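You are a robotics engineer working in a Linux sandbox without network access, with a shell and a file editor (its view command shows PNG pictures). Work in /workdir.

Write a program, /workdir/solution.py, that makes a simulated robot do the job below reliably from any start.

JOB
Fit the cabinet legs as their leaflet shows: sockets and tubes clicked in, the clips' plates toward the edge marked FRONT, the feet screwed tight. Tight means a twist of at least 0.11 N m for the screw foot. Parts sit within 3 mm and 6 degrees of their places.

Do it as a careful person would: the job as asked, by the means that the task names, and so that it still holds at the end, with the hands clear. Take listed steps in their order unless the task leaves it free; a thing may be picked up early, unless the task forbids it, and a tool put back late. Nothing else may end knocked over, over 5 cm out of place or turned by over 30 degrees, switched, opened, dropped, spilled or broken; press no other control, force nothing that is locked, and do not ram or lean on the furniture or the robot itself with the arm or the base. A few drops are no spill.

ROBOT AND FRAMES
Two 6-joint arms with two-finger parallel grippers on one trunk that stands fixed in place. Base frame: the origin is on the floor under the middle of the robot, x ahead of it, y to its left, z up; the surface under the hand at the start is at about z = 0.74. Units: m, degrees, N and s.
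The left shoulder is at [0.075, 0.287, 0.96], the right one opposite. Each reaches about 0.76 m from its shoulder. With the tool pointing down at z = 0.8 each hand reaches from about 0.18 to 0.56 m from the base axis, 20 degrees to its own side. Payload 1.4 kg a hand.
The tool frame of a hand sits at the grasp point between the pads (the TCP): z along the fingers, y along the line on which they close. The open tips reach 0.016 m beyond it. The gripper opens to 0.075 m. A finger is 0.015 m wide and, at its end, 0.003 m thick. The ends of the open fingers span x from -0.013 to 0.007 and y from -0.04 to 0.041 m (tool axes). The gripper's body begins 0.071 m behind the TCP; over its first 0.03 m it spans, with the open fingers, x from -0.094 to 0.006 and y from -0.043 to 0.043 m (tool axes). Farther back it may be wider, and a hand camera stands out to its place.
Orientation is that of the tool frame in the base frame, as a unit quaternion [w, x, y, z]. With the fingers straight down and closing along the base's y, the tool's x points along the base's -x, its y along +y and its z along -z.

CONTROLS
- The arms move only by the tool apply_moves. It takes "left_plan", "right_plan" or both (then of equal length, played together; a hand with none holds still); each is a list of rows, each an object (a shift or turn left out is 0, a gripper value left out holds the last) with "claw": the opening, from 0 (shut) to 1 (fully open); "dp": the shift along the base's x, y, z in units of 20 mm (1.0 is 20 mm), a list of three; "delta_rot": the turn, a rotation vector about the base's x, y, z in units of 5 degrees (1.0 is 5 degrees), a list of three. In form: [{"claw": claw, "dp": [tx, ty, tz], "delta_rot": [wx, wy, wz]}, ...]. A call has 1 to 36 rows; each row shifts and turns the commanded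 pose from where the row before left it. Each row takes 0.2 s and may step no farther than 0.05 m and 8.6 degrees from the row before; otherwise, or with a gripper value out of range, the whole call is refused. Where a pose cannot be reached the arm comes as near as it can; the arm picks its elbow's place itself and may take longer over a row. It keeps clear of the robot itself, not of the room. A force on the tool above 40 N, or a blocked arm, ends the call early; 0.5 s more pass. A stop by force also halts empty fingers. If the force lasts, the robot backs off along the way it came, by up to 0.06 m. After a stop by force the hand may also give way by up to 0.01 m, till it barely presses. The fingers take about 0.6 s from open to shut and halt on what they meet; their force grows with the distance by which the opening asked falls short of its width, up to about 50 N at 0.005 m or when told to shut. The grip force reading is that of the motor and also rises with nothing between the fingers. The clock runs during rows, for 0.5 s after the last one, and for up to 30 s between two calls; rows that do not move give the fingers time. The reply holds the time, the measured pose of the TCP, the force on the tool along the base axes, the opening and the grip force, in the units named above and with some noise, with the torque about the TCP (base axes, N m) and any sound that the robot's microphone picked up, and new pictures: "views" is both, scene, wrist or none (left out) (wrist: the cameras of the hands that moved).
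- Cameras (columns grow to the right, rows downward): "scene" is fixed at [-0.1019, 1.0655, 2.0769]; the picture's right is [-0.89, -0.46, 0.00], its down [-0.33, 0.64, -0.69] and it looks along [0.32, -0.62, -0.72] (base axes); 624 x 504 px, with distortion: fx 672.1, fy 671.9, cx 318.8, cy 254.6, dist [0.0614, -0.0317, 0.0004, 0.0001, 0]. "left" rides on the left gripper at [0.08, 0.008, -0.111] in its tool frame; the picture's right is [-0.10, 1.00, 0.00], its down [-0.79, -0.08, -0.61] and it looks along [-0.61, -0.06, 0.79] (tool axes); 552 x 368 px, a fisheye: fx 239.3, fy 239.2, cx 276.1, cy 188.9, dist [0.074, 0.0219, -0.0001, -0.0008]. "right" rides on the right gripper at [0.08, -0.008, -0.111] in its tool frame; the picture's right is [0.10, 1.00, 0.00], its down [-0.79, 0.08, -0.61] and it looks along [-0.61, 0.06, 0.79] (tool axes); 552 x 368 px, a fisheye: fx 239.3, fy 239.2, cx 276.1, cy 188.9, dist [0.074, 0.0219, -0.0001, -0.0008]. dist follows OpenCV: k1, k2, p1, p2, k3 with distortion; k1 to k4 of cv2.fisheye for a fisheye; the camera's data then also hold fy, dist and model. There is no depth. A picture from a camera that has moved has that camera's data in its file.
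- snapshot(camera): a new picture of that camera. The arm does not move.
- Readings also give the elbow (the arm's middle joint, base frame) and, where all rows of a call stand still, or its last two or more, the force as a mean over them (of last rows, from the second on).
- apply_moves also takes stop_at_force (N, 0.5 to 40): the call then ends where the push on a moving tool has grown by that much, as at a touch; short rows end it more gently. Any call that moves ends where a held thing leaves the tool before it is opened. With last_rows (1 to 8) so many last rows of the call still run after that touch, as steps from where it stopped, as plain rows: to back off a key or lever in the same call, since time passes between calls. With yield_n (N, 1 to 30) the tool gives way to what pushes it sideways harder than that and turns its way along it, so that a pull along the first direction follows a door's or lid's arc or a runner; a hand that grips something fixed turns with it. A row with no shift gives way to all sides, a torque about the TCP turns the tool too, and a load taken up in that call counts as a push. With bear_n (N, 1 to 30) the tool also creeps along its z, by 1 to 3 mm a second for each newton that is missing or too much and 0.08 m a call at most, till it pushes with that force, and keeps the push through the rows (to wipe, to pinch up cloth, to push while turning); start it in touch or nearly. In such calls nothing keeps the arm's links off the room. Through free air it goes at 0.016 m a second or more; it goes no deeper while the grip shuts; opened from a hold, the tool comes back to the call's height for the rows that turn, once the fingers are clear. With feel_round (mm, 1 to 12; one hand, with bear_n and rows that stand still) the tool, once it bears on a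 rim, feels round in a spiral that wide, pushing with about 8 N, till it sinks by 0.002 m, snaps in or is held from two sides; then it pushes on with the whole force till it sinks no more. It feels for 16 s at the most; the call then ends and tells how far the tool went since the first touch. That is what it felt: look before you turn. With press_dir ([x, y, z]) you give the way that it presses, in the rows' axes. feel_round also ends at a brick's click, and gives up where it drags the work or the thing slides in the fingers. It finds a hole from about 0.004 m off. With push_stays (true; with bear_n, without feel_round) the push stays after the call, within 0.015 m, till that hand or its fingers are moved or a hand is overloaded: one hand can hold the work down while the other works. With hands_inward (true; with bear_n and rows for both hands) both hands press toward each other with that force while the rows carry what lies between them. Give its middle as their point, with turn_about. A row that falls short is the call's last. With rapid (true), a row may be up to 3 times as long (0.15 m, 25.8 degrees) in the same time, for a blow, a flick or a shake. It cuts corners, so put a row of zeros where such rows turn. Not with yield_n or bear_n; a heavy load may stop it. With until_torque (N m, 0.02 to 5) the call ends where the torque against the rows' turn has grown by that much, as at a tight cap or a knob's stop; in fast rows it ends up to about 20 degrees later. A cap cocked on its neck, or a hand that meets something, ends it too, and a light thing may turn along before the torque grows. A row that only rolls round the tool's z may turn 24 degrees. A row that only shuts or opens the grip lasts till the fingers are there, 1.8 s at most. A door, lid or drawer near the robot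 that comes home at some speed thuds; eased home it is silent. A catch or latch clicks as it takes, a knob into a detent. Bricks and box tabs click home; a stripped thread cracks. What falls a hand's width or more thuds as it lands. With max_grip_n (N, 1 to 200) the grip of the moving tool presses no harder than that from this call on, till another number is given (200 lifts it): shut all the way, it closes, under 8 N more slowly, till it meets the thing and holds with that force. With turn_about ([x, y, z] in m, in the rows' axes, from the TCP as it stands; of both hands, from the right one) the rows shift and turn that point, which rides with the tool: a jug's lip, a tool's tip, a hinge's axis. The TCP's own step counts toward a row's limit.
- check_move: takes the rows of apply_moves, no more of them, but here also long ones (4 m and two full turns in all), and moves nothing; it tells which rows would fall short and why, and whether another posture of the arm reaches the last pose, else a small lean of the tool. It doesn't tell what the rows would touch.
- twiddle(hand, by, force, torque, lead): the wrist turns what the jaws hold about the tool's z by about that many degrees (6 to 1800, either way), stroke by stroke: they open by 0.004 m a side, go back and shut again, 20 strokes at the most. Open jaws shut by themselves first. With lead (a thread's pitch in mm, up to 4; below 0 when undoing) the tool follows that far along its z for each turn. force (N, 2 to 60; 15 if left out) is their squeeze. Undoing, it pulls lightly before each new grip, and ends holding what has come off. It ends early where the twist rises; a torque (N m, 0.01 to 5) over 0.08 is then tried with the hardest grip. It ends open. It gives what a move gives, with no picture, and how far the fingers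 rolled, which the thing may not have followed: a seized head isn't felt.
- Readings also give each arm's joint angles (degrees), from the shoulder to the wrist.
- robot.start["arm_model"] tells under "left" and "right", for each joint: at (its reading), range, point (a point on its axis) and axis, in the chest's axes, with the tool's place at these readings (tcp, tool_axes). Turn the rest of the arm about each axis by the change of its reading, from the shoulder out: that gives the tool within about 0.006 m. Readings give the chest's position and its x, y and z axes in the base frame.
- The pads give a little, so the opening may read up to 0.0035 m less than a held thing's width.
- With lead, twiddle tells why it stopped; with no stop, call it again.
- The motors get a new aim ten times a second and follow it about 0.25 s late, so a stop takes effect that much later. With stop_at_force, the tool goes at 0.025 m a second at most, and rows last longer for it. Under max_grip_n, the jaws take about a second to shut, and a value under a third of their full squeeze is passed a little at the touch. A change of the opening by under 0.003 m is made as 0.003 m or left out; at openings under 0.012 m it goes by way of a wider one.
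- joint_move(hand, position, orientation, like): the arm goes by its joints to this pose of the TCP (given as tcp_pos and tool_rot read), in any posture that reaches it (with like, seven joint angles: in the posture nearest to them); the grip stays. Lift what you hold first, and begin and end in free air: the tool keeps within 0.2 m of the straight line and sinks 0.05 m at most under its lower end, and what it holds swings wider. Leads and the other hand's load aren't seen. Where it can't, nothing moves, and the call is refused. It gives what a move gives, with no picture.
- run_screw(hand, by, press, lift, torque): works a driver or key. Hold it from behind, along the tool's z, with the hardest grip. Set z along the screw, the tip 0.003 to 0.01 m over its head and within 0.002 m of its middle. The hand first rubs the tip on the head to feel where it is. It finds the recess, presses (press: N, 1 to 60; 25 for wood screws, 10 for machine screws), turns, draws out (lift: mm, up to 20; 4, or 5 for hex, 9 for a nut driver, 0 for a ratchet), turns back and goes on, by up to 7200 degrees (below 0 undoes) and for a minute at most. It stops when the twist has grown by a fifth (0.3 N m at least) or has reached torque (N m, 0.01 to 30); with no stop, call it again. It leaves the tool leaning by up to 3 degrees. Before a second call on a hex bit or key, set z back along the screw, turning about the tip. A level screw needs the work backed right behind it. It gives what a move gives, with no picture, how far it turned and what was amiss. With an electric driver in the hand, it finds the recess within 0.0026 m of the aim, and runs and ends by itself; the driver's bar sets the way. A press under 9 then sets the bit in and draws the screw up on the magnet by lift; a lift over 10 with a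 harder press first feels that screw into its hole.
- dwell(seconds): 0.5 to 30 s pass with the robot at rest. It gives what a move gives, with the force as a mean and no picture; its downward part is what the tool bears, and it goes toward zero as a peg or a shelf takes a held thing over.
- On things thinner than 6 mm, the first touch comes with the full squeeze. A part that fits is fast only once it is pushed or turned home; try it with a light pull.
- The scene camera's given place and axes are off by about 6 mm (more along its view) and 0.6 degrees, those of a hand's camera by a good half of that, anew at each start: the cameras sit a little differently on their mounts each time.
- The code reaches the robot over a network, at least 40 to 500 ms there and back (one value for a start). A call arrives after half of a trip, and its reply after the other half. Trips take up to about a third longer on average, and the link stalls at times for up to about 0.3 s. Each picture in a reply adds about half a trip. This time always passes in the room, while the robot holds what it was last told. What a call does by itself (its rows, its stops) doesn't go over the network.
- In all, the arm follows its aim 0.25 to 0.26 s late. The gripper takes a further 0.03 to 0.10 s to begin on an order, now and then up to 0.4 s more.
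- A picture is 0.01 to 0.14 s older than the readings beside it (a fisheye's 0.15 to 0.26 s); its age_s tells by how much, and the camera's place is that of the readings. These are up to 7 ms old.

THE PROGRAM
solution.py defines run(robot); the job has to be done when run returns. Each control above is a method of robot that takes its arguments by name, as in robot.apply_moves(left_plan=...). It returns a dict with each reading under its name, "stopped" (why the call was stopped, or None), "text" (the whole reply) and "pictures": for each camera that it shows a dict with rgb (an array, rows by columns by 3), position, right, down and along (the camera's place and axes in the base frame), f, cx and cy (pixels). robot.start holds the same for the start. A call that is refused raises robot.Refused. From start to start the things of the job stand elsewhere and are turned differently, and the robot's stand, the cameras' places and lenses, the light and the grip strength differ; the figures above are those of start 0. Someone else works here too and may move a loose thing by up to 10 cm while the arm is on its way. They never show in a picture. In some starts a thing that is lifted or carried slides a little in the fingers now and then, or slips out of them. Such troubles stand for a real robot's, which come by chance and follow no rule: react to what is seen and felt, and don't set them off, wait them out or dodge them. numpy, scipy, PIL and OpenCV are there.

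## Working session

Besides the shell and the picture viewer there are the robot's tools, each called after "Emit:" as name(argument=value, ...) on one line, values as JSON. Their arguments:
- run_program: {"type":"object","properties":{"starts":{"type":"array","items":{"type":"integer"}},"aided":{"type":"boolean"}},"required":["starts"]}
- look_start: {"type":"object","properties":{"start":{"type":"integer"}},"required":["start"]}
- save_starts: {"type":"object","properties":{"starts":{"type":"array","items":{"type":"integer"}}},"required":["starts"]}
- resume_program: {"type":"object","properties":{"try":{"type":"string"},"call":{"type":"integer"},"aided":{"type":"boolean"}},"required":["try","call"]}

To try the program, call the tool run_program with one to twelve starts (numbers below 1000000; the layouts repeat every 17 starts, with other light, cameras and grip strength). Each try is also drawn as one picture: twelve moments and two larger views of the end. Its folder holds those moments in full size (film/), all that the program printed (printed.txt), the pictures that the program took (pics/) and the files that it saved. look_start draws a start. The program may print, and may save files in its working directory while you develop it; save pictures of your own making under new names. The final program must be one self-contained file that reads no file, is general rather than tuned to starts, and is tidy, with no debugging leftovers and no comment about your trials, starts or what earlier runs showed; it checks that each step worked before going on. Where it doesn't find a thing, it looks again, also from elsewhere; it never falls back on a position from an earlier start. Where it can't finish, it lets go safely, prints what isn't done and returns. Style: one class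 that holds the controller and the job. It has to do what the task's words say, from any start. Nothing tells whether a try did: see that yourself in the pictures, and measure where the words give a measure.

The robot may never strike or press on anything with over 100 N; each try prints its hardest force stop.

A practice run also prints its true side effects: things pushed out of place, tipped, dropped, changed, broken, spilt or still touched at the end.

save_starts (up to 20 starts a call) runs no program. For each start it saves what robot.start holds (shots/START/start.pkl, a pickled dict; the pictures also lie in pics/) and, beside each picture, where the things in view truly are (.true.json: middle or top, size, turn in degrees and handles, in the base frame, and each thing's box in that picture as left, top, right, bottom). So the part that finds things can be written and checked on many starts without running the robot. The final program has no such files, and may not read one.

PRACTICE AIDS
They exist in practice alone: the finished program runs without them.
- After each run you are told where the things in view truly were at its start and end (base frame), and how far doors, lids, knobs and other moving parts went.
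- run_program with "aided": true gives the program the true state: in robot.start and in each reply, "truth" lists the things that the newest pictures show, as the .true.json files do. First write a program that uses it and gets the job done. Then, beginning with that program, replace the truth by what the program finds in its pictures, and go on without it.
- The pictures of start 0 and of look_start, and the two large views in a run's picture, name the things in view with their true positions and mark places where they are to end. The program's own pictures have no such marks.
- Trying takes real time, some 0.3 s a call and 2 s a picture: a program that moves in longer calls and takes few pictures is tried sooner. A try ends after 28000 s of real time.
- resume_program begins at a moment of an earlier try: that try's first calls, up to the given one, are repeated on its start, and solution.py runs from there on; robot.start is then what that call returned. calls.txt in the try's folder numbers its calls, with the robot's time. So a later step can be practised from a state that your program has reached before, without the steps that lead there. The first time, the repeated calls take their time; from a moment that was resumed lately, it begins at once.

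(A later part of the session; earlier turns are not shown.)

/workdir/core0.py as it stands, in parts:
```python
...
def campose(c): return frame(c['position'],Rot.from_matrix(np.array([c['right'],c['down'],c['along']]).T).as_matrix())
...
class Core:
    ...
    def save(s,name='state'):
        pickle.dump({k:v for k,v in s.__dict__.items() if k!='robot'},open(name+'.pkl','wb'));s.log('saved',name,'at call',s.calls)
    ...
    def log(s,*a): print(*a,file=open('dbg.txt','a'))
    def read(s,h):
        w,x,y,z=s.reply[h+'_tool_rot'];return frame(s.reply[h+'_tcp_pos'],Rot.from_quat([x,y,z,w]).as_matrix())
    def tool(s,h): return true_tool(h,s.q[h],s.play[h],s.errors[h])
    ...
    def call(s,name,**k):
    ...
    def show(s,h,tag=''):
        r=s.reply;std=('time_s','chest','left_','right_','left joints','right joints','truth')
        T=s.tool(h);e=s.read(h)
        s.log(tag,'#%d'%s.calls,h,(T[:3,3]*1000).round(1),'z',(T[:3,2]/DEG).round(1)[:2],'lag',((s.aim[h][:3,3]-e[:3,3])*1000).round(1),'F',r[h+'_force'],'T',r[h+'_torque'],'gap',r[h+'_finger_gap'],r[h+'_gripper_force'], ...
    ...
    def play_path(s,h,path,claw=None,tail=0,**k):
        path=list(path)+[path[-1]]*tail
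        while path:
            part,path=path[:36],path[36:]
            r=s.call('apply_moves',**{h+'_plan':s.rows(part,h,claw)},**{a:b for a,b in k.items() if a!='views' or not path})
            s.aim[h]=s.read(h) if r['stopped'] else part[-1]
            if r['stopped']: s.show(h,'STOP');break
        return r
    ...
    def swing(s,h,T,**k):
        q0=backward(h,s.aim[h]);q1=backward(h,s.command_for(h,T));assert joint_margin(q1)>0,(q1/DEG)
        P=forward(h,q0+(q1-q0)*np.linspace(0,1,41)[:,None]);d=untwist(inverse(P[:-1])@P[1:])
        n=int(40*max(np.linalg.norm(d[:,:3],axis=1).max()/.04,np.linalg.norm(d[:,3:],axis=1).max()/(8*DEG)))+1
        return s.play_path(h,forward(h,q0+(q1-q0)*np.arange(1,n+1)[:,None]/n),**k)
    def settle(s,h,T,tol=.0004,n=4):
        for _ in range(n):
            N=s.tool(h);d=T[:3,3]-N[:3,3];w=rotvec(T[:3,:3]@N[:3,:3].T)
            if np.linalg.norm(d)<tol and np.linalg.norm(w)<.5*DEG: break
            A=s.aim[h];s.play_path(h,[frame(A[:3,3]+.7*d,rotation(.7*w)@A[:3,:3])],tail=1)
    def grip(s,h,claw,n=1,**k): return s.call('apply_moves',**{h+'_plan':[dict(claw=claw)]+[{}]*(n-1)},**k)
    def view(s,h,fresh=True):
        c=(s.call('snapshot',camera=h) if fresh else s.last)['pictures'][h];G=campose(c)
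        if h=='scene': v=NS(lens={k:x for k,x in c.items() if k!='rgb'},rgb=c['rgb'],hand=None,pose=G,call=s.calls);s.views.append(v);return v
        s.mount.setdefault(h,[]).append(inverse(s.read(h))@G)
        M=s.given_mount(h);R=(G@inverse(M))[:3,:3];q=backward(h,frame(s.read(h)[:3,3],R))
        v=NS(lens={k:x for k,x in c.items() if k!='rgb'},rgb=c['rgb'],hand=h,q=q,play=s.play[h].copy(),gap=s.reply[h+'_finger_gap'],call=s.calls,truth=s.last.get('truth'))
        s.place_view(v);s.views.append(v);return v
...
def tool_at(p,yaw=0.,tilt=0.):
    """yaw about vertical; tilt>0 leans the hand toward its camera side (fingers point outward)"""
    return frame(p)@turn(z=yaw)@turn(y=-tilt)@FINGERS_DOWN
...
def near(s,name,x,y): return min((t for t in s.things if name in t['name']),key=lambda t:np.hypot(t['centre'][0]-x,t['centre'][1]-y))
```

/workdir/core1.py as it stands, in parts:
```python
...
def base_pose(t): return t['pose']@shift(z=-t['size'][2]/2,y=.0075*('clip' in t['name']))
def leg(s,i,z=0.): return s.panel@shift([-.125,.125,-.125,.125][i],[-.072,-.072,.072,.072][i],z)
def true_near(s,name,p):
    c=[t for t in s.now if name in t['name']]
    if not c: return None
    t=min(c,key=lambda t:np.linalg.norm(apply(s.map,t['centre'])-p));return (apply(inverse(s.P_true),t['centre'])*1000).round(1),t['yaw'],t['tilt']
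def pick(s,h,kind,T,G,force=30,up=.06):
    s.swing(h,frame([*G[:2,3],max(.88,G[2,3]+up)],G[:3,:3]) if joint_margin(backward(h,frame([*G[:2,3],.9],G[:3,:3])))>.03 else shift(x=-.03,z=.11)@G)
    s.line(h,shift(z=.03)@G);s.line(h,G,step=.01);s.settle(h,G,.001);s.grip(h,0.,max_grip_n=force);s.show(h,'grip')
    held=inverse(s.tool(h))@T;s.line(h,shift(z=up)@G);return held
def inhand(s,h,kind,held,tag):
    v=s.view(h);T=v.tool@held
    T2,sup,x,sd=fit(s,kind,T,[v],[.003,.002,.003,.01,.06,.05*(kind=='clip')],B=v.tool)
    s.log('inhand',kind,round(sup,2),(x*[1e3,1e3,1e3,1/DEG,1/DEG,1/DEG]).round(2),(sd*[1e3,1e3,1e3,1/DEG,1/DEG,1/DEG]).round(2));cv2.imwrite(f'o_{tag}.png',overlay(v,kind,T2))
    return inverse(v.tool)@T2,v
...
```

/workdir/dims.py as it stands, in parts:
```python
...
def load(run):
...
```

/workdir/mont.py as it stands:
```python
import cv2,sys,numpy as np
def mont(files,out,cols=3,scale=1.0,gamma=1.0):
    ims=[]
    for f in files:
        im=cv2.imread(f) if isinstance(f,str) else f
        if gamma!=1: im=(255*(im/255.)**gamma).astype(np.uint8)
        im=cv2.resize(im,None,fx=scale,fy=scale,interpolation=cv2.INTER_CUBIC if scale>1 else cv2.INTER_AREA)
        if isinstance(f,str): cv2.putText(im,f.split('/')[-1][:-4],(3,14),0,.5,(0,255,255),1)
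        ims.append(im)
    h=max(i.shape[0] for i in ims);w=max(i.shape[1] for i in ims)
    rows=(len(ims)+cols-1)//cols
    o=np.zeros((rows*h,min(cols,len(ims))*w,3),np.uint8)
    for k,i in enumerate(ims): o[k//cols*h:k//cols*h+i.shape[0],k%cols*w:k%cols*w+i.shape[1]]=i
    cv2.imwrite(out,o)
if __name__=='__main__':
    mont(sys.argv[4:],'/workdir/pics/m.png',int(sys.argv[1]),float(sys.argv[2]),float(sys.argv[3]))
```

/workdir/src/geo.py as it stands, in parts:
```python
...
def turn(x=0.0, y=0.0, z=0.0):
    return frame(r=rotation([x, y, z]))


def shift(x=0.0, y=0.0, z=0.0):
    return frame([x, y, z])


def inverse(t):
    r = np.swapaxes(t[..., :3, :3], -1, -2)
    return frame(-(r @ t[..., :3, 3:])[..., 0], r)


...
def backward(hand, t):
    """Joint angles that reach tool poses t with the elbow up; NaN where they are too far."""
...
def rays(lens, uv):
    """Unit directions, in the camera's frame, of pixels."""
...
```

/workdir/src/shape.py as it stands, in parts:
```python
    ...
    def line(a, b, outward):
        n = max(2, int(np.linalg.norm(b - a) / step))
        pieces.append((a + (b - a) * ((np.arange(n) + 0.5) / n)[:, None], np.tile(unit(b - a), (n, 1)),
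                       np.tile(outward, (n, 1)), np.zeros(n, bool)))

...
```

Emit:
resume_program(try="007_start0", call=61, aided=true)

```text
start 0: the program ran to its end; ended at 156 s after 48 calls; force stops 0; side effects: wl leg0 is still touched; picture: runs/008_start0/film.png
truly, at the start (base frame, m): cabinet floor panel middle [0.422, -0.001, 0.749], turned -101.0 degrees; plinth clip middle [0.289, 0.318, 0.751], turned 157.0 degrees; plinth clip middle [0.277, 0.241, 0.751], turned -96.0 degrees; leg socket middle [0.58, 0.339, 0.759], turned -115.0 degrees; leg tube middle [0.445, 0.237, 0.782], turned -73.0 degrees; screw foot middle [0.278, -0.299, 0.759], turned -65.0 degrees; leg socket middle [0.634, -0.274, 0.759], turned -96.0 degrees; leg tube middle [0.454, 0.308, 0.782], turned -85.0 degrees; screw foot middle [0.537, -0.353, 0.759], turned 65.0 degrees; leg socket middle [0.568, 0.247, 0.759], turned -81.0 degrees; leg tube middle [0.373, 0.271, 0.782], turned -88.0 degrees; screw foot middle [0.549, -0.438, 0.759], turned -87.0 degrees; leg socket middle [0.521, -0.259, 0.759], turned 128.0 degrees; leg tube middle [0.368, 0.341, 0.782], turned -71.0 degrees; screw foot middle [0.418, -0.415, 0.759], turned 55.0 degrees; green lever breaker middle [0.375, -0.49, 0.778], turned -93.0 degrees
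truly, at the end (base frame, m): cabinet floor panel middle [0.422, -0.001, 0.749], turned -101.0 degrees; plinth clip middle [0.289, 0.318, 0.751], turned 157.0 degrees; plinth clip middle [0.277, 0.241, 0.751], turned -96.0 degrees; leg socket middle [0.58, 0.339, 0.759], turned -115.0 degrees; leg tube middle [0.375, 0.135, 0.805], turned -55.0 degrees; screw foot middle [0.278, -0.299, 0.759], turned -65.0 degrees; leg socket middle [0.634, -0.274, 0.759], turned -96.0 degrees; leg tube middle [0.454, 0.308, 0.782], turned -85.0 degrees; screw foot middle [0.537, -0.353, 0.759], turned 65.0 degrees; leg socket middle [0.376, 0.135, 0.767], turned -11.0 degrees; leg tube middle [0.373, 0.271, 0.782], turned -88.0 degrees; screw foot middle [0.549, -0.438, 0.759], turned -87.0 degrees; leg socket middle [0.521, -0.259, 0.759], turned 128.0 degrees; leg tube middle [0.368, 0.341, 0.782], turned -71.0 degrees; screw foot middle [0.418, -0.415, 0.759], turned 55.0 degrees; yellow lever breaker middle [0.36, -0.555, 0.778], turned -87.0 degrees
```

```bash
cd /workdir && cat $(ls -d runs/* | tail -1)/dbg.txt | cut -c1-200
```

```text
grip #72 left [450.7 238.1 811.8] z [ 0.4 -0.2] lag [-0.8 -2.1  1.7] F [7.1, -2.4, -0.6] T [0.01, -0.01, 0.01] gap 0.031 49.8 t 125.1 []
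inhand tube 0.72 [ 0.02  2.34 -0.64  0.82  0.32 -0.  ] [0.31 0.11 0.38 0.15 0.29 0.  ]
panel [ 0.1008  2.4895 -0.0252  2.3938  5.4382 -1.7899]
above #81 left [382.5 134.4 862.6] z [1.6 0.3] lag [ 0.1 -0.5  0.6] F [0.3, 1.0, -1.3] T [-0.03, -0.01, -0.07] gap 0.031 49.7 t 134.1 []
(array([-124.1,  -69. ,   76. ]), -55.0, 0) goal [381.9528 134.7183 836.0745]
saved above at call 82
down #83 left [382.  134.5 862.2] z [1.5 0.3] lag [ 0.3 -0.5 -1. ] F [1.7, -1.3, 1.5] T [-0.05, 0.08, -0.06] gap 0.031 49.9 t 135.1 []
down #84 left [381.4 134.8 860.9] z [1.5 0.3] lag [ 0.8 -0.8 -1.8] F [0.3, 0.8, 1.7] T [-0.03, 0.05, -0.04] gap 0.031 49.8 t 135.9 []
down #85 left [381.4 134.8 859.3] z [1.6 0.3] lag [ 0.9 -0.7 -2.1] F [-0.1, 0.0, 1.8] T [0.0, 0.1, -0.04] gap 0.031 49.6 t 136.7 []
down #86 left [381.5 134.7 857. ] z [1.6 0.3] lag [ 0.9 -0.5 -1.7] F [-0.3, -0.1, 1.4] T [0.03, 0.11, -0.01] gap 0.031 49.7 t 137.5 []
down #87 left [381.4 134.7 856.1] z [1.6 0.3] lag [ 1.  -0.5 -2.8] F [-0.5, 0.5, 2.8] T [0.0, 0.07, -0.05] gap 0.031 49.7 t 138.4 []
down #88 left [380.7 134.9 853.8] z [1.3 0.4] lag [ 1.7 -0.5 -2.6] F [-1.0, 1.0, 1.7] T [-0.02, 0.11, 0.0] gap 0.031 49.8 t 139.2 []
down #89 left [380.5 135.1 852. ] z [1.3 0.4] lag [ 2.1 -0.6 -2.7] F [-0.1, 0.8, 2.5] T [-0.02, 0.1, -0.03] gap 0.031 49.7 t 140.0 []
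down #90 left [380.6 135.3 849.9] z [1.3 0.4] lag [ 1.8 -1.1 -2.6] F [-0.6, -0.2, 2.4] T [-0.01, 0.13, -0.04] gap 0.031 49.8 t 140.8 []
down #91 left [380.5 135.1 847.7] z [1.4 0.4] lag [ 1.9 -0.9 -2.4] F [-0.7, 0.5, 2.1] T [-0.01, 0.07, -0.01] gap 0.031 49.9 t 141.6 []
down #92 left [380.4 135.1 846. ] z [1.4 0.4] lag [ 2.1 -0.7 -2.7] F [-0.3, 0.3, 2.6] T [-0.03, 0.04, -0.06] gap 0.031 49.8 t 142.4 []
down #93 left [380.4 135.1 843.6] z [1.4 0.4] lag [ 2.1 -0.7 -2.3] F [0.2, 0.8, 1.8] T [-0.01, 0.09, -0.04] gap 0.031 50.2 t 143.2 []
down #94 left [380.6 135.1 841.5] z [1.4 0.4] lag [ 1.8 -0.9 -2.3] F [-0.4, -0.1, 1.9] T [-0.01, 0.08, -0.02] gap 0.031 50.1 t 144.0 []
down #95 left [380.5 135.1 839.1] z [1.4 0.4] lag [ 2.  -0.7 -1.9] F [-0.6, 0.4, 2.3] T [0.0, 0.11, -0.01] gap 0.031 50.0 t 144.8 []
down #96 left [380.6 135.2 837.7] z [1.3 0.4] lag [ 1.7 -1.1 -2.5] F [-0.7, 0.5, 1.6] T [-0.05, 0.1, -0.03] gap 0.031 50.3 t 145.6 []
down #97 left [380.4 135.3 835.7] z [1.3 0.4] lag [ 2.  -1.1 -2.5] F [-0.6, 0.2, 2.9] T [0.03, 0.08, 0.04] gap 0.031 49.8 t 146.4 []
down #98 left [380.2 135.3 834.2] z [1.3 0.4] lag [ 2.3 -0.8 -3. ] F [-0.3, 0.2, 4.3] T [-0.04, 0.14, 0.0] gap 0.031 49.6 t 147.2 []
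down #99 left [380.  135.4 833.8] z [1.3 0.4] lag [ 2.5 -0.8 -4.6] F [1.8, -0.5, 6.5] T [-0.11, 0.09, -0.04] gap 0.031 49.6 t 148.0 []
down #100 left [380.  136.  833.1] z [1.4 0.6] lag [ 2.5 -1.5 -5.9] F [1.3, -1.2, 11.4] T [-0.11, 0.01, -0.02] gap 0.031 50.3 t 148.8 []
down #101 left [379.9 136.  832.8] z [1.4 0.6] lag [ 2.6 -1.5 -7.6] F [0.0, -0.3, 13.7] T [-0.1, 0.06, -0.03] gap 0.031 49.7 t 149.6 []
down #102 left [379.8 136.2 831.9] z [1.3 0.7] lag [ 2.8 -1.7 -8.6] F [1.8, -2.0, 17.1] T [-0.25, 0.28, 0.04] gap 0.031 49.7 t 150.4 ['heard: snap']
down #103 left [379.7 136.3 831.4] z [1.3 0.7] lag [  2.7  -2.1 -10.2] F [1.1, -0.5, 19.3] T [-0.26, 0.31, -0.01] gap 0.031 49.9 t 151.2 []
down #104 left [379.5 135.9 831. ] z [1.3 0.7] lag [  3.4  -1.2 -11.8] F [0.2, -0.6, 23.2] T [-0.27, 0.32, 0.01] gap 0.031 49.7 t 152.1 []
down #105 left [379.3 136.3 830.4] z [1.2 0.8] lag [  3.5  -1.9 -13.2] F [-1.4, 0.2, 26.1] T [-0.48, 0.15, -0.01] gap 0.031 49.9 t 152.9 []
down #106 left [377.7 137.1 829.3] z [0.9 0.9] lag [  4.8  -2.7 -14.1] F [0.1, 0.3, 27.2] T [-0.43, 0.19, -0.02] gap 0.031 50.5 t 153.7 []
down #107 left [377.4 137.4 828.1] z [0.7 1. ] lag [  5.1  -3.2 -14.9] F [1.4, -1.4, 29.3] T [-0.49, 0.21, 0.04] gap 0.031 49.9 t 154.5 []
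down #108 left [376.7 137.8 826.5] z [0.5 1.1] lag [  5.9  -3.3 -15.3] F [3.3, -2.9, 30.6] T [-0.34, 0.55, 0.05] gap 0.031 49.7 t 155.3 []
(array([-124.5,  -72.1,   47. ]), -55.0, 1)
saved state at call 109
```

```bash
cd /workdir && cat > solution.py <<'EOF'
import sys;sys.path.insert(0,'/workdir')
from core1 import *
def run(robot):
    s=Core.load(robot,'/workdir/runs/008_start0/state.pkl');h='left'
    s.line(h,shift(z=.001)@s.tool(h));s.grip(h,1.);s.line(h,shift(z=.07,x=-.01)@s.tool(h));s.line(h,shift(x=-.07)@s.tool(h))
    t=near(s,'clip',.289,.318);T=base_pose(t)
    held=pick(s,h,'clip',T,tool_at([*T[:2,3],.759],-105*DEG),up=.13,force=30)
    best=leg(s,0,.029)
    s.swing(h,shift(z=.085)@best@inverse(held),tail=1)
    held,v=inhand(s,h,'clip',held,'c1')
    G=best@inverse(held)
    s.line(h,shift(z=.066)@G,step=.01);s.settle(h,shift(z=.066)@G);s.show(h,'above');s.view(h);s.log(true_near(s,'clip',best[:3,3]),'goal',G[:3,3]*1000)
    s.save('above')
    for i in range(28):
        s.play_path(h,[shift(z=-.003)@s.aim[h]]);s.show(h,'down')
        if s.reply['left_force'][2]>15 or s.reply['stopped']: break
    s.view(h);s.log(true_near(s,'clip',best[:3,3]))
    s.line(h,shift(z=.001)@s.tool(h));s.grip(h,.8);s.line(h,shift(z=.1)@s.tool(h));s.view(h);s.log(true_near(s,'clip',best[:3,3]))
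    s.save()
EOF
```

```text
(no output)
```

Emit:
resume_program(try="008_start0", call=109, aided=true)

```text
start 0: the program ran to its end; ended at 190 s after 32 calls; force stops 0; side effects: none; picture: runs/009_start0/film.png
truly, at the start (base frame, m): cabinet floor panel middle [0.422, -0.001, 0.749], turned -101.0 degrees; plinth clip middle [0.289, 0.318, 0.751], turned 157.0 degrees; plinth clip middle [0.277, 0.241, 0.751], turned -96.0 degrees; leg socket middle [0.58, 0.339, 0.759], turned -115.0 degrees; leg tube middle [0.445, 0.237, 0.782], turned -73.0 degrees; screw foot middle [0.278, -0.299, 0.759], turned -65.0 degrees; leg socket middle [0.634, -0.274, 0.759], turned -96.0 degrees; leg tube middle [0.454, 0.308, 0.782], turned -85.0 degrees; screw foot middle [0.537, -0.353, 0.759], turned 65.0 degrees; leg socket middle [0.568, 0.247, 0.759], turned -81.0 degrees; leg tube middle [0.373, 0.271, 0.782], turned -88.0 degrees; screw foot middle [0.549, -0.438, 0.759], turned -87.0 degrees; leg socket middle [0.521, -0.259, 0.759], turned 128.0 degrees; leg tube middle [0.368, 0.341, 0.782], turned -71.0 degrees; screw foot middle [0.418, -0.415, 0.759], turned 55.0 degrees; green lever breaker middle [0.375, -0.49, 0.778], turned -93.0 degrees
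truly, at the end (base frame, m): cabinet floor panel middle [0.422, -0.001, 0.749], turned -101.0 degrees; plinth clip middle [0.367, 0.137, 0.857], turned -100.0 degrees; plinth clip middle [0.277, 0.241, 0.751], turned -96.0 degrees; leg socket middle [0.58, 0.339, 0.759], turned -115.0 degrees; leg tube middle [0.376, 0.135, 0.805], turned -55.0 degrees; screw foot middle [0.278, -0.299, 0.759], turned -65.0 degrees; leg socket middle [0.634, -0.274, 0.759], turned -96.0 degrees; leg tube middle [0.454, 0.308, 0.782], turned -85.0 degrees; screw foot middle [0.537, -0.353, 0.759], turned 65.0 degrees; leg socket middle [0.376, 0.135, 0.767], turned -11.0 degrees; leg tube middle [0.373, 0.271, 0.782], turned -88.0 degrees; screw foot middle [0.549, -0.438, 0.759], turned -87.0 degrees; leg socket middle [0.521, -0.259, 0.759], turned 128.0 degrees; leg tube middle [0.368, 0.341, 0.782], turned -71.0 degrees; screw foot middle [0.418, -0.415, 0.759], turned 55.0 degrees; yellow lever breaker middle [0.36, -0.555, 0.778], turned -87.0 degrees
```

```bash
cd /workdir && R=$(ls -d runs/* | tail -1); cat $R/dbg.txt | cut -c1-170; python3 mont.py 2 1 .7 $R/pics/*left.png
```

```text
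grip #121 left [289.2 312.8 758.6] z [ 0.  -0.1] lag [ 0.8 -3.2 -1.4] F [1.9, -0.1, 2.0] T [0.04, 0.09, 0.04] gap 0.0406 27.5 t 170.6 []
inhand clip 0.88 [ 1.45  0.1  -0.78  0.02  0.25  0.13] [0.1  0.08 0.22 0.3  0.19 0.17]
above #129 left [381.3 135.9 869.7] z [ 0.5 -0.1] lag [ 0.2 -0.6  1.4] F [0.7, 0.1, -2.6] T [-0.07, 0.03, 0.03] gap 0.0406 27.0 t 180.8 []
(array([-123.4,  -78. ,  105. ]), -100.0, 0) goal [380.7445 136.7894 804.788 ]
saved above at call 130
down #131 left [381.2 136.1 869.4] z [ 0.5 -0.1] lag [ 0.2 -0.4 -1.1] F [3.7, -0.6, 0.8] T [0.0, 0.07, 0.02] gap 0.0406 26.5 t 181.9 []
down #132 left [381.9 135.8 868.8] z [ 0.7 -0.2] lag [-0.5 -0.3 -3.1] F [0.3, 0.5, 2.0] T [-0.03, 0.06, 0.06] gap 0.0406 27.3 t 182.7 []
down #133 left [380.6 136.2 865.3] z [ 0.5 -0.1] lag [ 0.8 -0.7 -2.6] F [-0.5, 0.6, 2.2] T [-0.04, 0.04, 0.08] gap 0.0406 27.4 t 183.5 []
down #134 left [380.9 136.1 864.2] z [ 0.5 -0.1] lag [ 0.4 -0.9 -4.5] F [1.4, 0.3, 7.8] T [0.09, 0.09, 0.03] gap 0.0406 27.0 t 184.3 []
down #135 left [380.6 136.3 863.7] z [ 0.5 -0.1] lag [ 0.5 -1.3 -7.1] F [5.0, -2.2, 11.7] T [0.19, 0.15, 0.04] gap 0.0406 26.8 t 185.1 []
down #136 left [380.6 136.4 862.8] z [ 0.4 -0.1] lag [ 0.6 -1.3 -9.1] F [2.7, -1.7, 17.4] T [0.23, 0.07, 0.02] gap 0.0408 27.1 t 185.9 []
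(array([-123.4,  -78. ,  100. ]), -100.0, 0)
(array([-125. ,  -80.3,   99. ]), -100.0, 5)
saved state at call 141
```

View /workdir/pics/m.png

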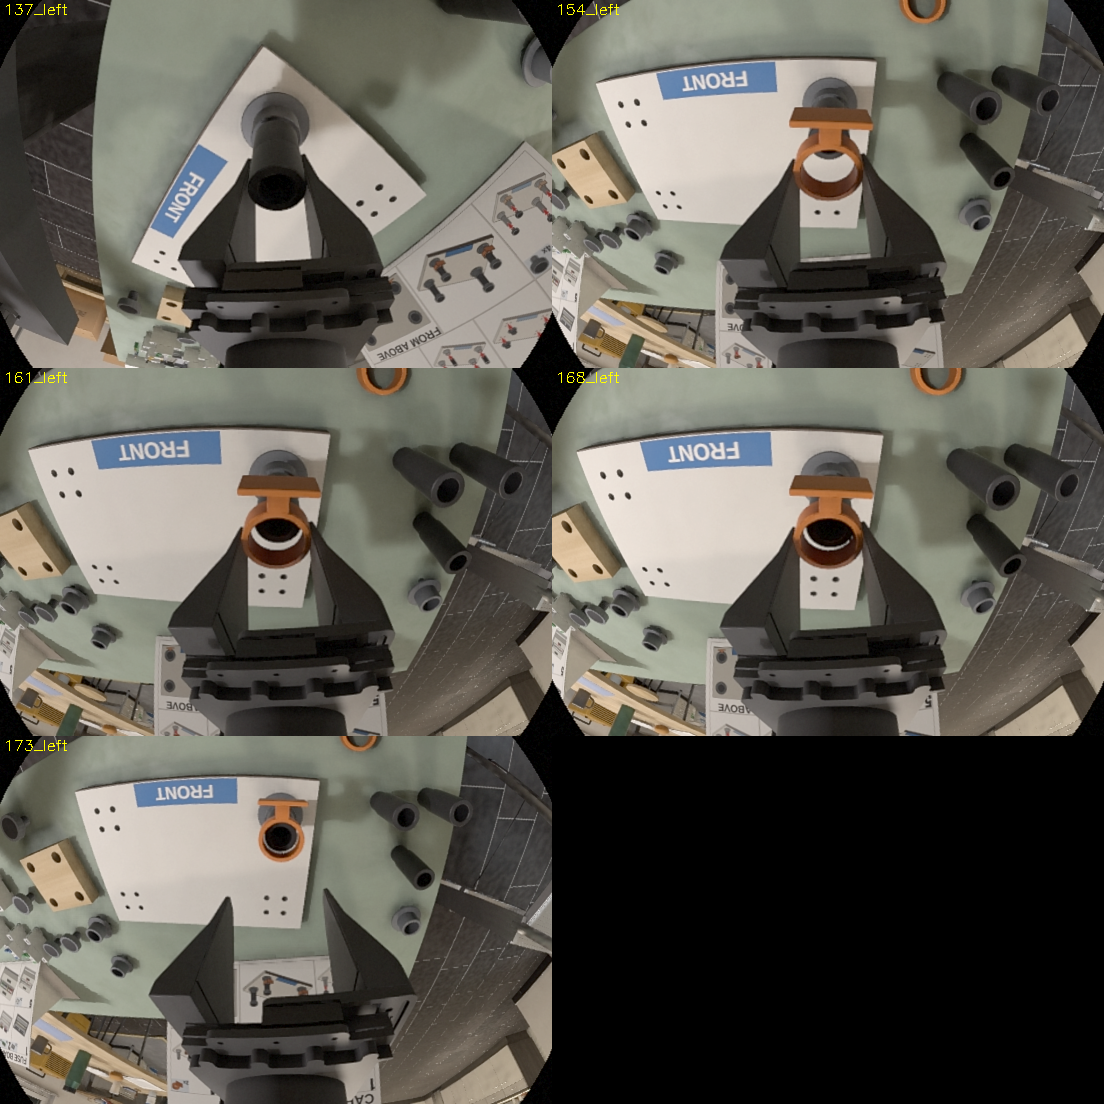

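```bash
cd /workdir && cat > solution.py <<'EOF'
import sys;sys.path.insert(0,'/workdir')
from core1 import *
def run(robot):
    s=Core.load(robot,'/workdir/runs/009_start0/above.pkl');h='left';best=leg(s,0,.029)
    s.play_path(h,[shift(z=-.006)@s.aim[h]]);s.show(h,'down')
    r=s.call('apply_moves',left_plan=[{}]*4,bear_n=8,feel_round=4);s.show(h,'feel');s.aim[h]=s.read(h)
    s.view(h);s.log(true_near(s,'clip',best[:3,3]));s.save('felt')
    for i in range(20):
        s.play_path(h,[shift(z=-.005)@s.aim[h]]);s.show(h,'down')
        if s.reply['left_force'][2]>22 or s.reply['stopped']: break
    s.view(h);s.log(true_near(s,'clip',best[:3,3]))
    s.line(h,shift(z=.001)@s.tool(h));s.grip(h,.8);s.line(h,shift(z=.1)@s.tool(h));s.view(h);s.log(true_near(s,'clip',best[:3,3]))
    s.save()
EOF
```

```text
(no output)
```

Emit:
resume_program(try="009_start0", call=130, aided=true)

```text
start 0: the program ran to its end; ended at 210 s after 26 calls; force stops 0; side effects: none; picture: runs/010_start0/film.png
truly, at the start (base frame, m): cabinet floor panel middle [0.422, -0.001, 0.749], turned -101.0 degrees; plinth clip middle [0.289, 0.318, 0.751], turned 157.0 degrees; plinth clip middle [0.277, 0.241, 0.751], turned -96.0 degrees; leg socket middle [0.58, 0.339, 0.759], turned -115.0 degrees; leg tube middle [0.445, 0.237, 0.782], turned -73.0 degrees; screw foot middle [0.278, -0.299, 0.759], turned -65.0 degrees; leg socket middle [0.634, -0.274, 0.759], turned -96.0 degrees; leg tube middle [0.454, 0.308, 0.782], turned -85.0 degrees; screw foot middle [0.537, -0.353, 0.759], turned 65.0 degrees; leg socket middle [0.568, 0.247, 0.759], turned -81.0 degrees; leg tube middle [0.373, 0.271, 0.782], turned -88.0 degrees; screw foot middle [0.549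, -0.438, 0.759], turned -87.0 degrees; leg socket middle [0.521, -0.259, 0.759], turned 128.0 degrees; leg tube middle [0.368, 0.341, 0.782], turned -71.0 degrees; screw foot middle [0.418, -0.415, 0.759], turned 55.0 degrees; green lever breaker middle [0.375, -0.49, 0.778], turned -93.0 degrees
truly, at the end (base frame, m): cabinet floor panel middle [0.422, -0.001, 0.749], turned -101.0 degrees; plinth clip middle [0.368, 0.137, 0.797], turned -101.0 degrees; plinth clip middle [0.277, 0.241, 0.751], turned -96.0 degrees; leg socket middle [0.58, 0.339, 0.759], turned -115.0 degrees; leg tube middle [0.376, 0.135, 0.805], turned -55.0 degrees; screw foot middle [0.278, -0.299, 0.759], turned -65.0 degrees; leg socket middle [0.634, -0.274, 0.759], turned -96.0 degrees; leg tube middle [0.454, 0.308, 0.782], turned -85.0 degrees; screw foot middle [0.537, -0.353, 0.759], turned 65.0 degrees; leg socket middle [0.376, 0.135, 0.767], turned -11.0 degrees; leg tube middle [0.373, 0.271, 0.782], turned -88.0 degrees; screw foot middle [0.549, -0.438, 0.759], turned -87.0 degrees; leg socket middle [0.521, -0.259, 0.759], turned 128.0 degrees; leg tube middle [0.368, 0.341, 0.782], turned -71.0 degrees; screw foot middle [0.418, -0.415, 0.759], turned 55.0 degrees; yellow lever breaker middle [0.36, -0.555, 0.778], turned -87.0 degrees
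```

```bash
cd /workdir && R=$(ls -d runs/* | tail -1); cat $R/dbg.txt | cut -c1-370
```

```text
down #131 left [380.1 136.7 867.3] z [ 0.3 -0. ] lag [ 1.3 -1.3 -1.6] F [1.4, -1.2, 1.2] T [0.0, 0.08, 0.02] gap 0.0406 26.7 t 181.9 []
feel #132 left [380.8 139.  857.6] z [ 0.3 -0.7] lag [ 0.4 -3.8  8.1] F [-1.8, -0.2, 2.4] T [0.01, -0.06, 0.01] gap 0.0406 26.9 t 189.9 ['the left tool went since the first touch: [0.0004, 0.0011, -0.0065]', 'stopped in row 4 (left hand): it sank and bears again, or is held from two sides; the commanded pose is now the measured one']
(array([-125.2,  -79.3,   94. ]), -100.0, 1)
saved felt at call 133
down #134 left [380.7 139.1 856.5] z [ 0.2 -0.8] lag [ 0.1  0.  -3.9] F [4.1, -2.1, 11.1] T [0.04, 0.0, 0.0] gap 0.0406 26.8 t 190.8 []
down #135 left [380.5 138.9 853.4] z [ 0.2 -0.9] lag [ 0.4  0.2 -5.8] F [0.5, 0.5, 12.9] T [0.02, 0.01, -0.01] gap 0.0406 27.0 t 191.6 []
down #136 left [380.4 139.  848.5] z [ 0.2 -0.9] lag [ 0.5  0.1 -5.9] F [0.1, -1.3, 13.2] T [0.08, 0.0, -0.02] gap 0.0406 26.7 t 192.4 []
down #137 left [380.7 139.  844. ] z [ 0.1 -0.9] lag [ 0.2  0.1 -6.5] F [0.9, -0.7, 12.0] T [0.05, -0.04, 0.0] gap 0.0406 26.9 t 193.3 []
down #138 left [380.5 139.1 838.8] z [ 0.1 -1. ] lag [ 0.4  0.  -6.3] F [-0.7, -0.6, 11.4] T [0.08, -0.02, -0.02] gap 0.0406 26.9 t 194.1 []
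down #139 left [380.5 139.  833.8] z [ 0.1 -1. ] lag [ 0.5  0.5 -6.3] F [0.3, -0.1, 12.7] T [0.07, 0.02, 0.0] gap 0.0406 27.3 t 194.9 []
down #140 left [380.5 139.1 829. ] z [ 0.1 -1. ] lag [ 0.5  0.2 -6.5] F [-0.9, -0.1, 13.0] T [0.09, 0.0, -0.02] gap 0.0406 27.2 t 195.7 []
down #141 left [380.4 139.1 823.8] z [-0. -1.] lag [ 0.5  0.2 -6.3] F [0.0, -0.5, 12.7] T [0.03, 0.02, 0.03] gap 0.0406 27.0 t 196.5 []
down #142 left [380.5 138.9 818.6] z [-0.2 -1. ] lag [ 0.5  0.6 -6.1] F [-0.1, -0.4, 12.4] T [0.02, 0.0, 0.01] gap 0.0406 26.9 t 197.4 []
down #143 left [380.5 139.  814. ] z [-0. -1.] lag [ 0.5  0.4 -6.5] F [0.1, 0.1, 12.3] T [0.04, 0.01, 0.02] gap 0.0406 27.0 t 198.2 []
down #144 left [380.4 139.1 808.8] z [-0. -1.] lag [ 0.7  0.4 -6.3] F [-0.2, 0.6, 12.1] T [0.01, -0.03, -0.01] gap 0.0406 26.6 t 199.0 []
down #145 left [380.3 139.2 803.4] z [-0. -1.] lag [ 0.7  0.3 -5.9] F [0.4, -0.1, 12.9] T [0.06, -0.03, 0.03] gap 0.0406 27.0 t 199.8 []
down #146 left [380.2 139.1 801.5] z [-0. -1.] lag [ 1.1  0.9 -9. ] F [2.8, -1.6, 19.9] T [0.18, 0.02, 0.01] gap 0.0406 27.1 t 200.6 []
down #147 left [378.9 139.1 798.1] z [-0.5 -1.1] lag [  2.2   0.7 -10.6] F [0.2, -1.3, 21.8] T [0.19, 0.02, 0.08] gap 0.0411 29.1 t 201.4 []
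down #148 left [378.7 138.5 793. ] z [-0.6 -1.2] lag [  2.5   1.4 -10.6] F [1.6, -1.0, 21.8] T [0.18, 0.0, 0.14] gap 0.041 28.2 t 202.2 []
down #149 left [378.3 138.3 788. ] z [-0.8 -1.2] lag [  3.    1.7 -10.6] F [0.7, 0.4, 21.5] T [0.12, 0.03, 0.14] gap 0.041 26.9 t 203.1 []
down #150 left [377.5 138.2 783. ] z [-1.1 -1.3] lag [  3.6   1.6 -10.6] F [2.1, 0.4, 22.0] T [0.07, 0.01, 0.11] gap 0.0398 29.5 t 204.5 []
down #151 left [375.8 138.9 780.9] z [-1.5 -1.1] lag [  5.7   0.7 -13.6] F [-0.4, 0.7, 29.1] T [-0.03, -0.33, 0.13] gap 0.0398 29.3 t 205.3 []
(array([-125.2,  -79.3,   39. ]), -101.0, 0)
(array([-125.2,  -79.3,   39. ]), -101.0, 0)
saved state at call 156
```

```bash
cd /workdir && ls runs/010_start0 runs/010_start0/film; python3 -c "
import cv2
im=cv2.imread('runs/010_start0/film.png');print(im.shape)"; ls pics
```

```text
runs/010_start0:
calls.txt
dbg.txt
felt.pkl
film
film.png
pics
printed.txt
solution.py
state.pkl

runs/010_start0/film:
00_155s.png
01_155s.png
02_165s.png
03_165s.png
04_176s.png
05_176s.png
06_190s.png
07_190s.png
08_201s.png
09_201s.png
10_210s.png
11_210s.png
(1000, 1280, 3)
leaf0.png
leaf1.png
m.png
scenes0.png
scenes1.png
scenes2.png
```

View /workdir/runs/010_start0/film.png

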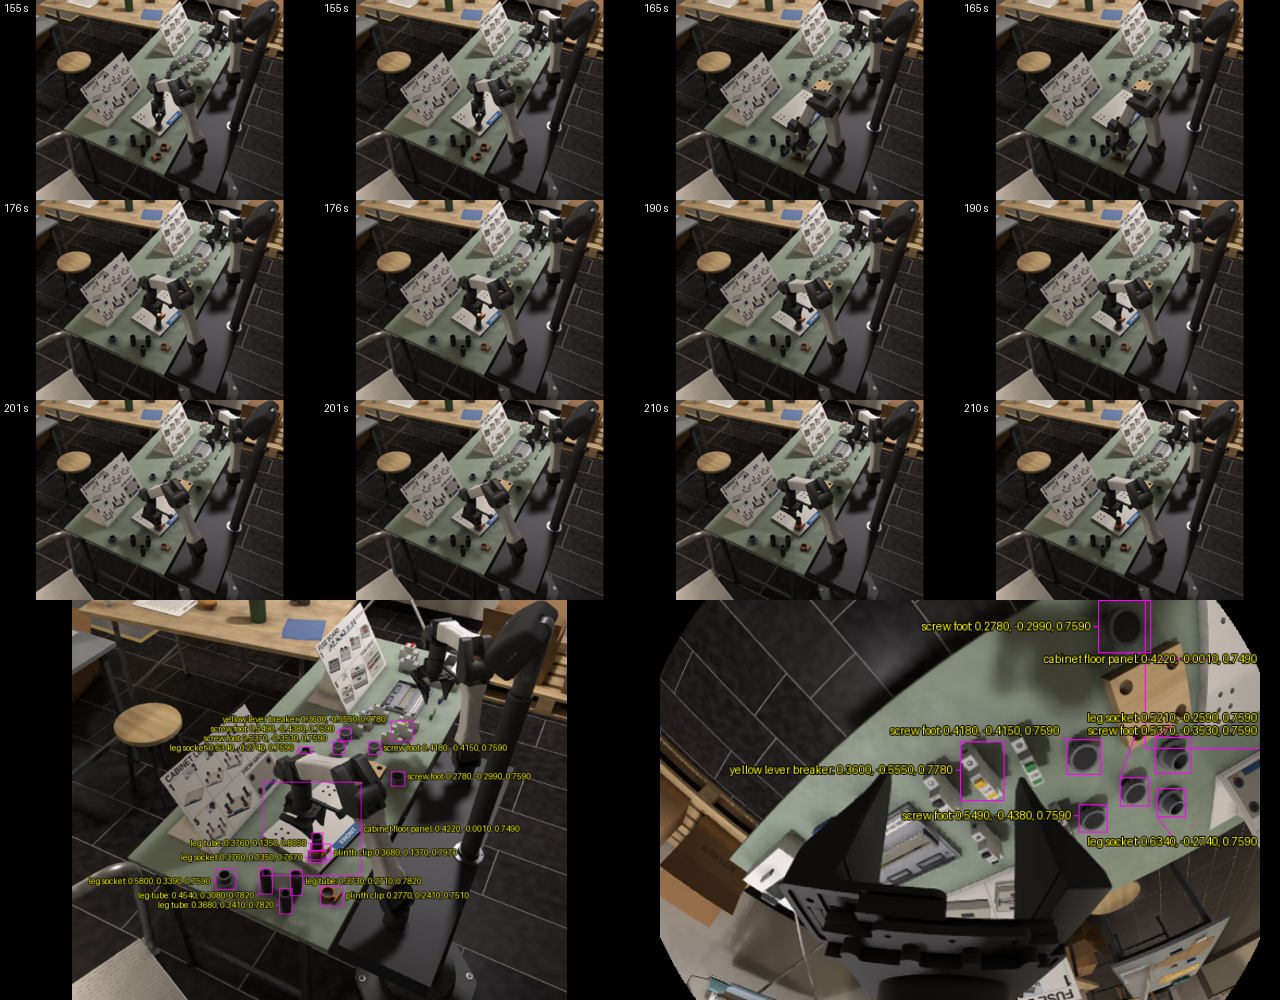

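View /workdir/pics/leaf1.png

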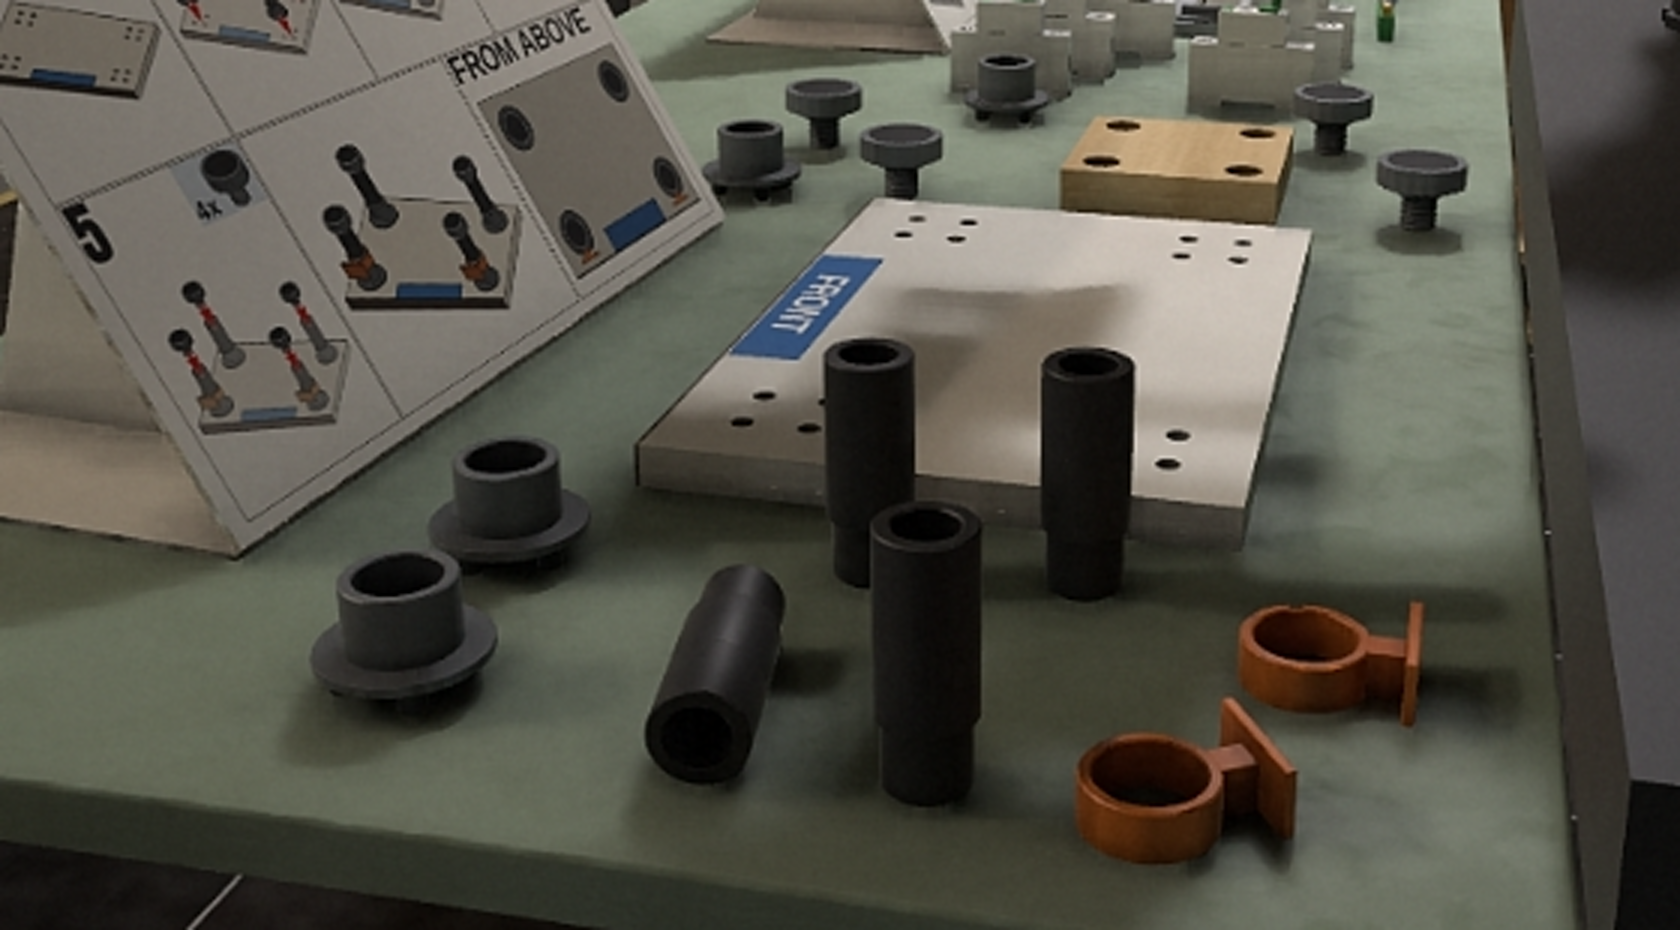

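```bash
cd /workdir && python3 - <<'EOF'
from core1 import *
st=pickle.load(open('shots/0/start.pkl','rb'));c=st['pictures']['scene'];G=campose(c)
def gp(uv,z=.74):
    d=G[:3,:3]@rays(c,np.array(uv,float));return G[:3,3]+d*(z-G[2,3])/d[2]
a,b=gp([177,317]),gp([270,222]);print(a,b)
for z in (.9,.95,1.0,1.05): print(z,gp([103,217],z),gp([217,132],z))
EOF
cat > solution.py <<'EOF'
import sys;sys.path.insert(0,'/workdir')
from core1 import *
def run(robot):
    s=Core.load(robot,'/workdir/runs/010_start0/state.pkl')
    s.line('left',shift(z=.03)@s.tool('left'));s.swing('left',tool_at([.25,.42,.95],-.3))
    h='right'
    t=near(s,'foot',.278,-.299);T=base_pose(t)
    held=pick(s,h,'foot',T,tool_at([*T[:2,3],.777],0.),up=.1,force=30)
    S=s.panel@shift(0,-.07,0);best=min((S@turn(z=k*np.pi/12) for k in range(24)),key=lambda L:abs(np.nan_to_num(backward(h,L@inverse(held))[5],nan=9)))
    s.swing(h,shift(z=.08)@best@inverse(held));held,v=inhand(s,h,'foot',held,'f0');G=best@inverse(held)
    s.line(h,shift(z=.004)@G,step=.015);s.settle(h,shift(z=.003)@G,.001);s.line(h,shift(z=-.002)@G,step=.003);s.show(h,'set');s.grip(h,1.);s.line(h,shift(z=.1)@G);s.view(h);s.log(true_near(s,'foot',best[:3,3]))
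    for p,tl in(([.5,-.08,.95],35),([.53,-.05,.93],40),([.55,-.02,.93],45)):
        s.swing(h,tool_at(p,.1,tl*DEG),tail=2);s.view(h)
    s.swing(h,tool_at([.25,-.42,.95],.3))
    h='left'
    held=pick(s,h,'foot',best,tool_at([*best[:2,3],.795],-1.7),up=.11,force=30)
    L=leg(s,0,.066);best=min((L@turn(z=k*np.pi/12) for k in range(24)),key=lambda L:abs(np.nan_to_num(backward(h,L@inverse(held))[5],nan=9)))
    s.swing(h,shift(z=.04)@best@inverse(held),tail=1)
    held,v=inhand(s,h,'foot',held,'f1');G=best@inverse(held)
    s.line(h,shift(z=.028)@G,step=.01);s.settle(h,shift(z=.028)@G);s.show(h,'above');s.view(h);s.log(true_near(s,'foot',best[:3,3]),'goal',G[:3,3]*1000)
    s.save('above')
    for i in range(20):
        s.play_path(h,[shift(z=-.002)@s.aim[h]]);s.show(h,'down')
        if s.reply['left_force'][2]>9 or s.reply['stopped']: break
    s.view(h);s.log(true_near(s,'foot',best[:3,3]));s.save()
EOF
```

```text
[0.7022 0.2816 0.74  ] [ 0.6688 -0.1281  0.74  ]
0.9 [0.9635 0.1937 0.9   ] [ 0.9066 -0.2465  0.9   ]
0.95 [0.9182 0.2307 0.95  ] [ 0.8638 -0.1907  0.95  ]
1.0 [0.8729 0.2677 1.    ] [ 0.8209 -0.135   1.    ]
1.05 [0.8277 0.3048 1.05  ] [ 0.7781 -0.0793  1.05  ]
```

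```bash
cd /workdir && sed -i 's/for p,tl in((\[.5,-.08,.95\],35),(\[.53,-.05,.93\],40),(\[.55,-.02,.93\],45)):/for p,tl in(([.58,.0,.92],45),([.66,.04,.88],45),([.69,.06,.88],40)):/; s/tool_at(p,.1,tl\*DEG)/tool_at(p,.2,tl*DEG)/' solution.py && python3 -c "
from core1 import *
for p,tl in(([.58,.0,.92],45),([.66,.04,.88],45),([.69,.06,.88],40),([.66,.04,.87],55),([.68,.05,.87],60)): print(backward('right',tool_at(p,.2,tl*DEG))/DEG)"
```

```text
[ 33.0184  48.188   58.5535  30.3345 105.0603  15.6094]
[ 32.071       nan      nan      nan 104.414   14.8931]
[ 31.7513      nan      nan      nan 102.8808  15.8148]
[ 32.9163  74.3406  26.0892  26.5263 107.4366  12.7045]
[ 33.0664      nan      nan      nan 108.5968  11.2017]
```

```bash
cd /workdir && sed -i 's/(\[.66,.04,.88\],45),(\[.69,.06,.88\],40))/([.64,.03,.88],52),([.66,.04,.87],56))/' solution.py
```

```text
(no output)
```

Emit:
resume_program(try="010_start0", call=156, aided=true)

```text
start 0: the program ran to its end; ended at 280 s after 58 calls; force stops 0; side effects: wl leg0 is still touched; picture: runs/011_start0/film.png
truly, at the start (base frame, m): cabinet floor panel middle [0.422, -0.001, 0.749], turned -101.0 degrees; plinth clip middle [0.289, 0.318, 0.751], turned 157.0 degrees; plinth clip middle [0.277, 0.241, 0.751], turned -96.0 degrees; leg socket middle [0.58, 0.339, 0.759], turned -115.0 degrees; leg tube middle [0.445, 0.237, 0.782], turned -73.0 degrees; screw foot middle [0.278, -0.299, 0.759], turned -65.0 degrees; leg socket middle [0.634, -0.274, 0.759], turned -96.0 degrees; leg tube middle [0.454, 0.308, 0.782], turned -85.0 degrees; screw foot middle [0.537, -0.353, 0.759], turned 65.0 degrees; leg socket middle [0.568, 0.247, 0.759], turned -81.0 degrees; leg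 tube middle [0.373, 0.271, 0.782], turned -88.0 degrees; screw foot middle [0.549, -0.438, 0.759], turned -87.0 degrees; leg socket middle [0.521, -0.259, 0.759], turned 128.0 degrees; leg tube middle [0.368, 0.341, 0.782], turned -71.0 degrees; screw foot middle [0.418, -0.415, 0.759], turned 55.0 degrees; green lever breaker middle [0.375, -0.49, 0.778], turned -93.0 degrees
truly, at the end (base frame, m): cabinet floor panel middle [0.422, -0.001, 0.749], turned -101.0 degrees; plinth clip middle [0.368, 0.137, 0.797], turned -101.0 degrees; plinth clip middle [0.277, 0.241, 0.751], turned -96.0 degrees; leg socket middle [0.58, 0.339, 0.759], turned -115.0 degrees; leg tube middle [0.376, 0.135, 0.805], turned -55.0 degrees; screw foot middle [0.263, -0.399, 0.757], turned -47.0 degrees; leg socket middle [0.634, -0.274, 0.759], turned -96.0 degrees; leg tube middle [0.454, 0.308, 0.782], turned -85.0 degrees; screw foot middle [0.537, -0.353, 0.759], turned 65.0 degrees; leg socket middle [0.376, 0.135, 0.767], turned -11.0 degrees; leg tube middle [0.373, 0.271, 0.782], turned -88.0 degrees; screw foot middle [0.549, -0.438, 0.759], turned -87.0 degrees; leg socket middle [0.521, -0.259, 0.759], turned 128.0 degrees; leg tube middle [0.368, 0.341, 0.782], turned -71.0 degrees; screw foot middle [0.418, -0.415, 0.759], turned 55.0 degrees; green lever breaker middle [0.375, -0.49, 0.778], turned -93.0 degrees
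```

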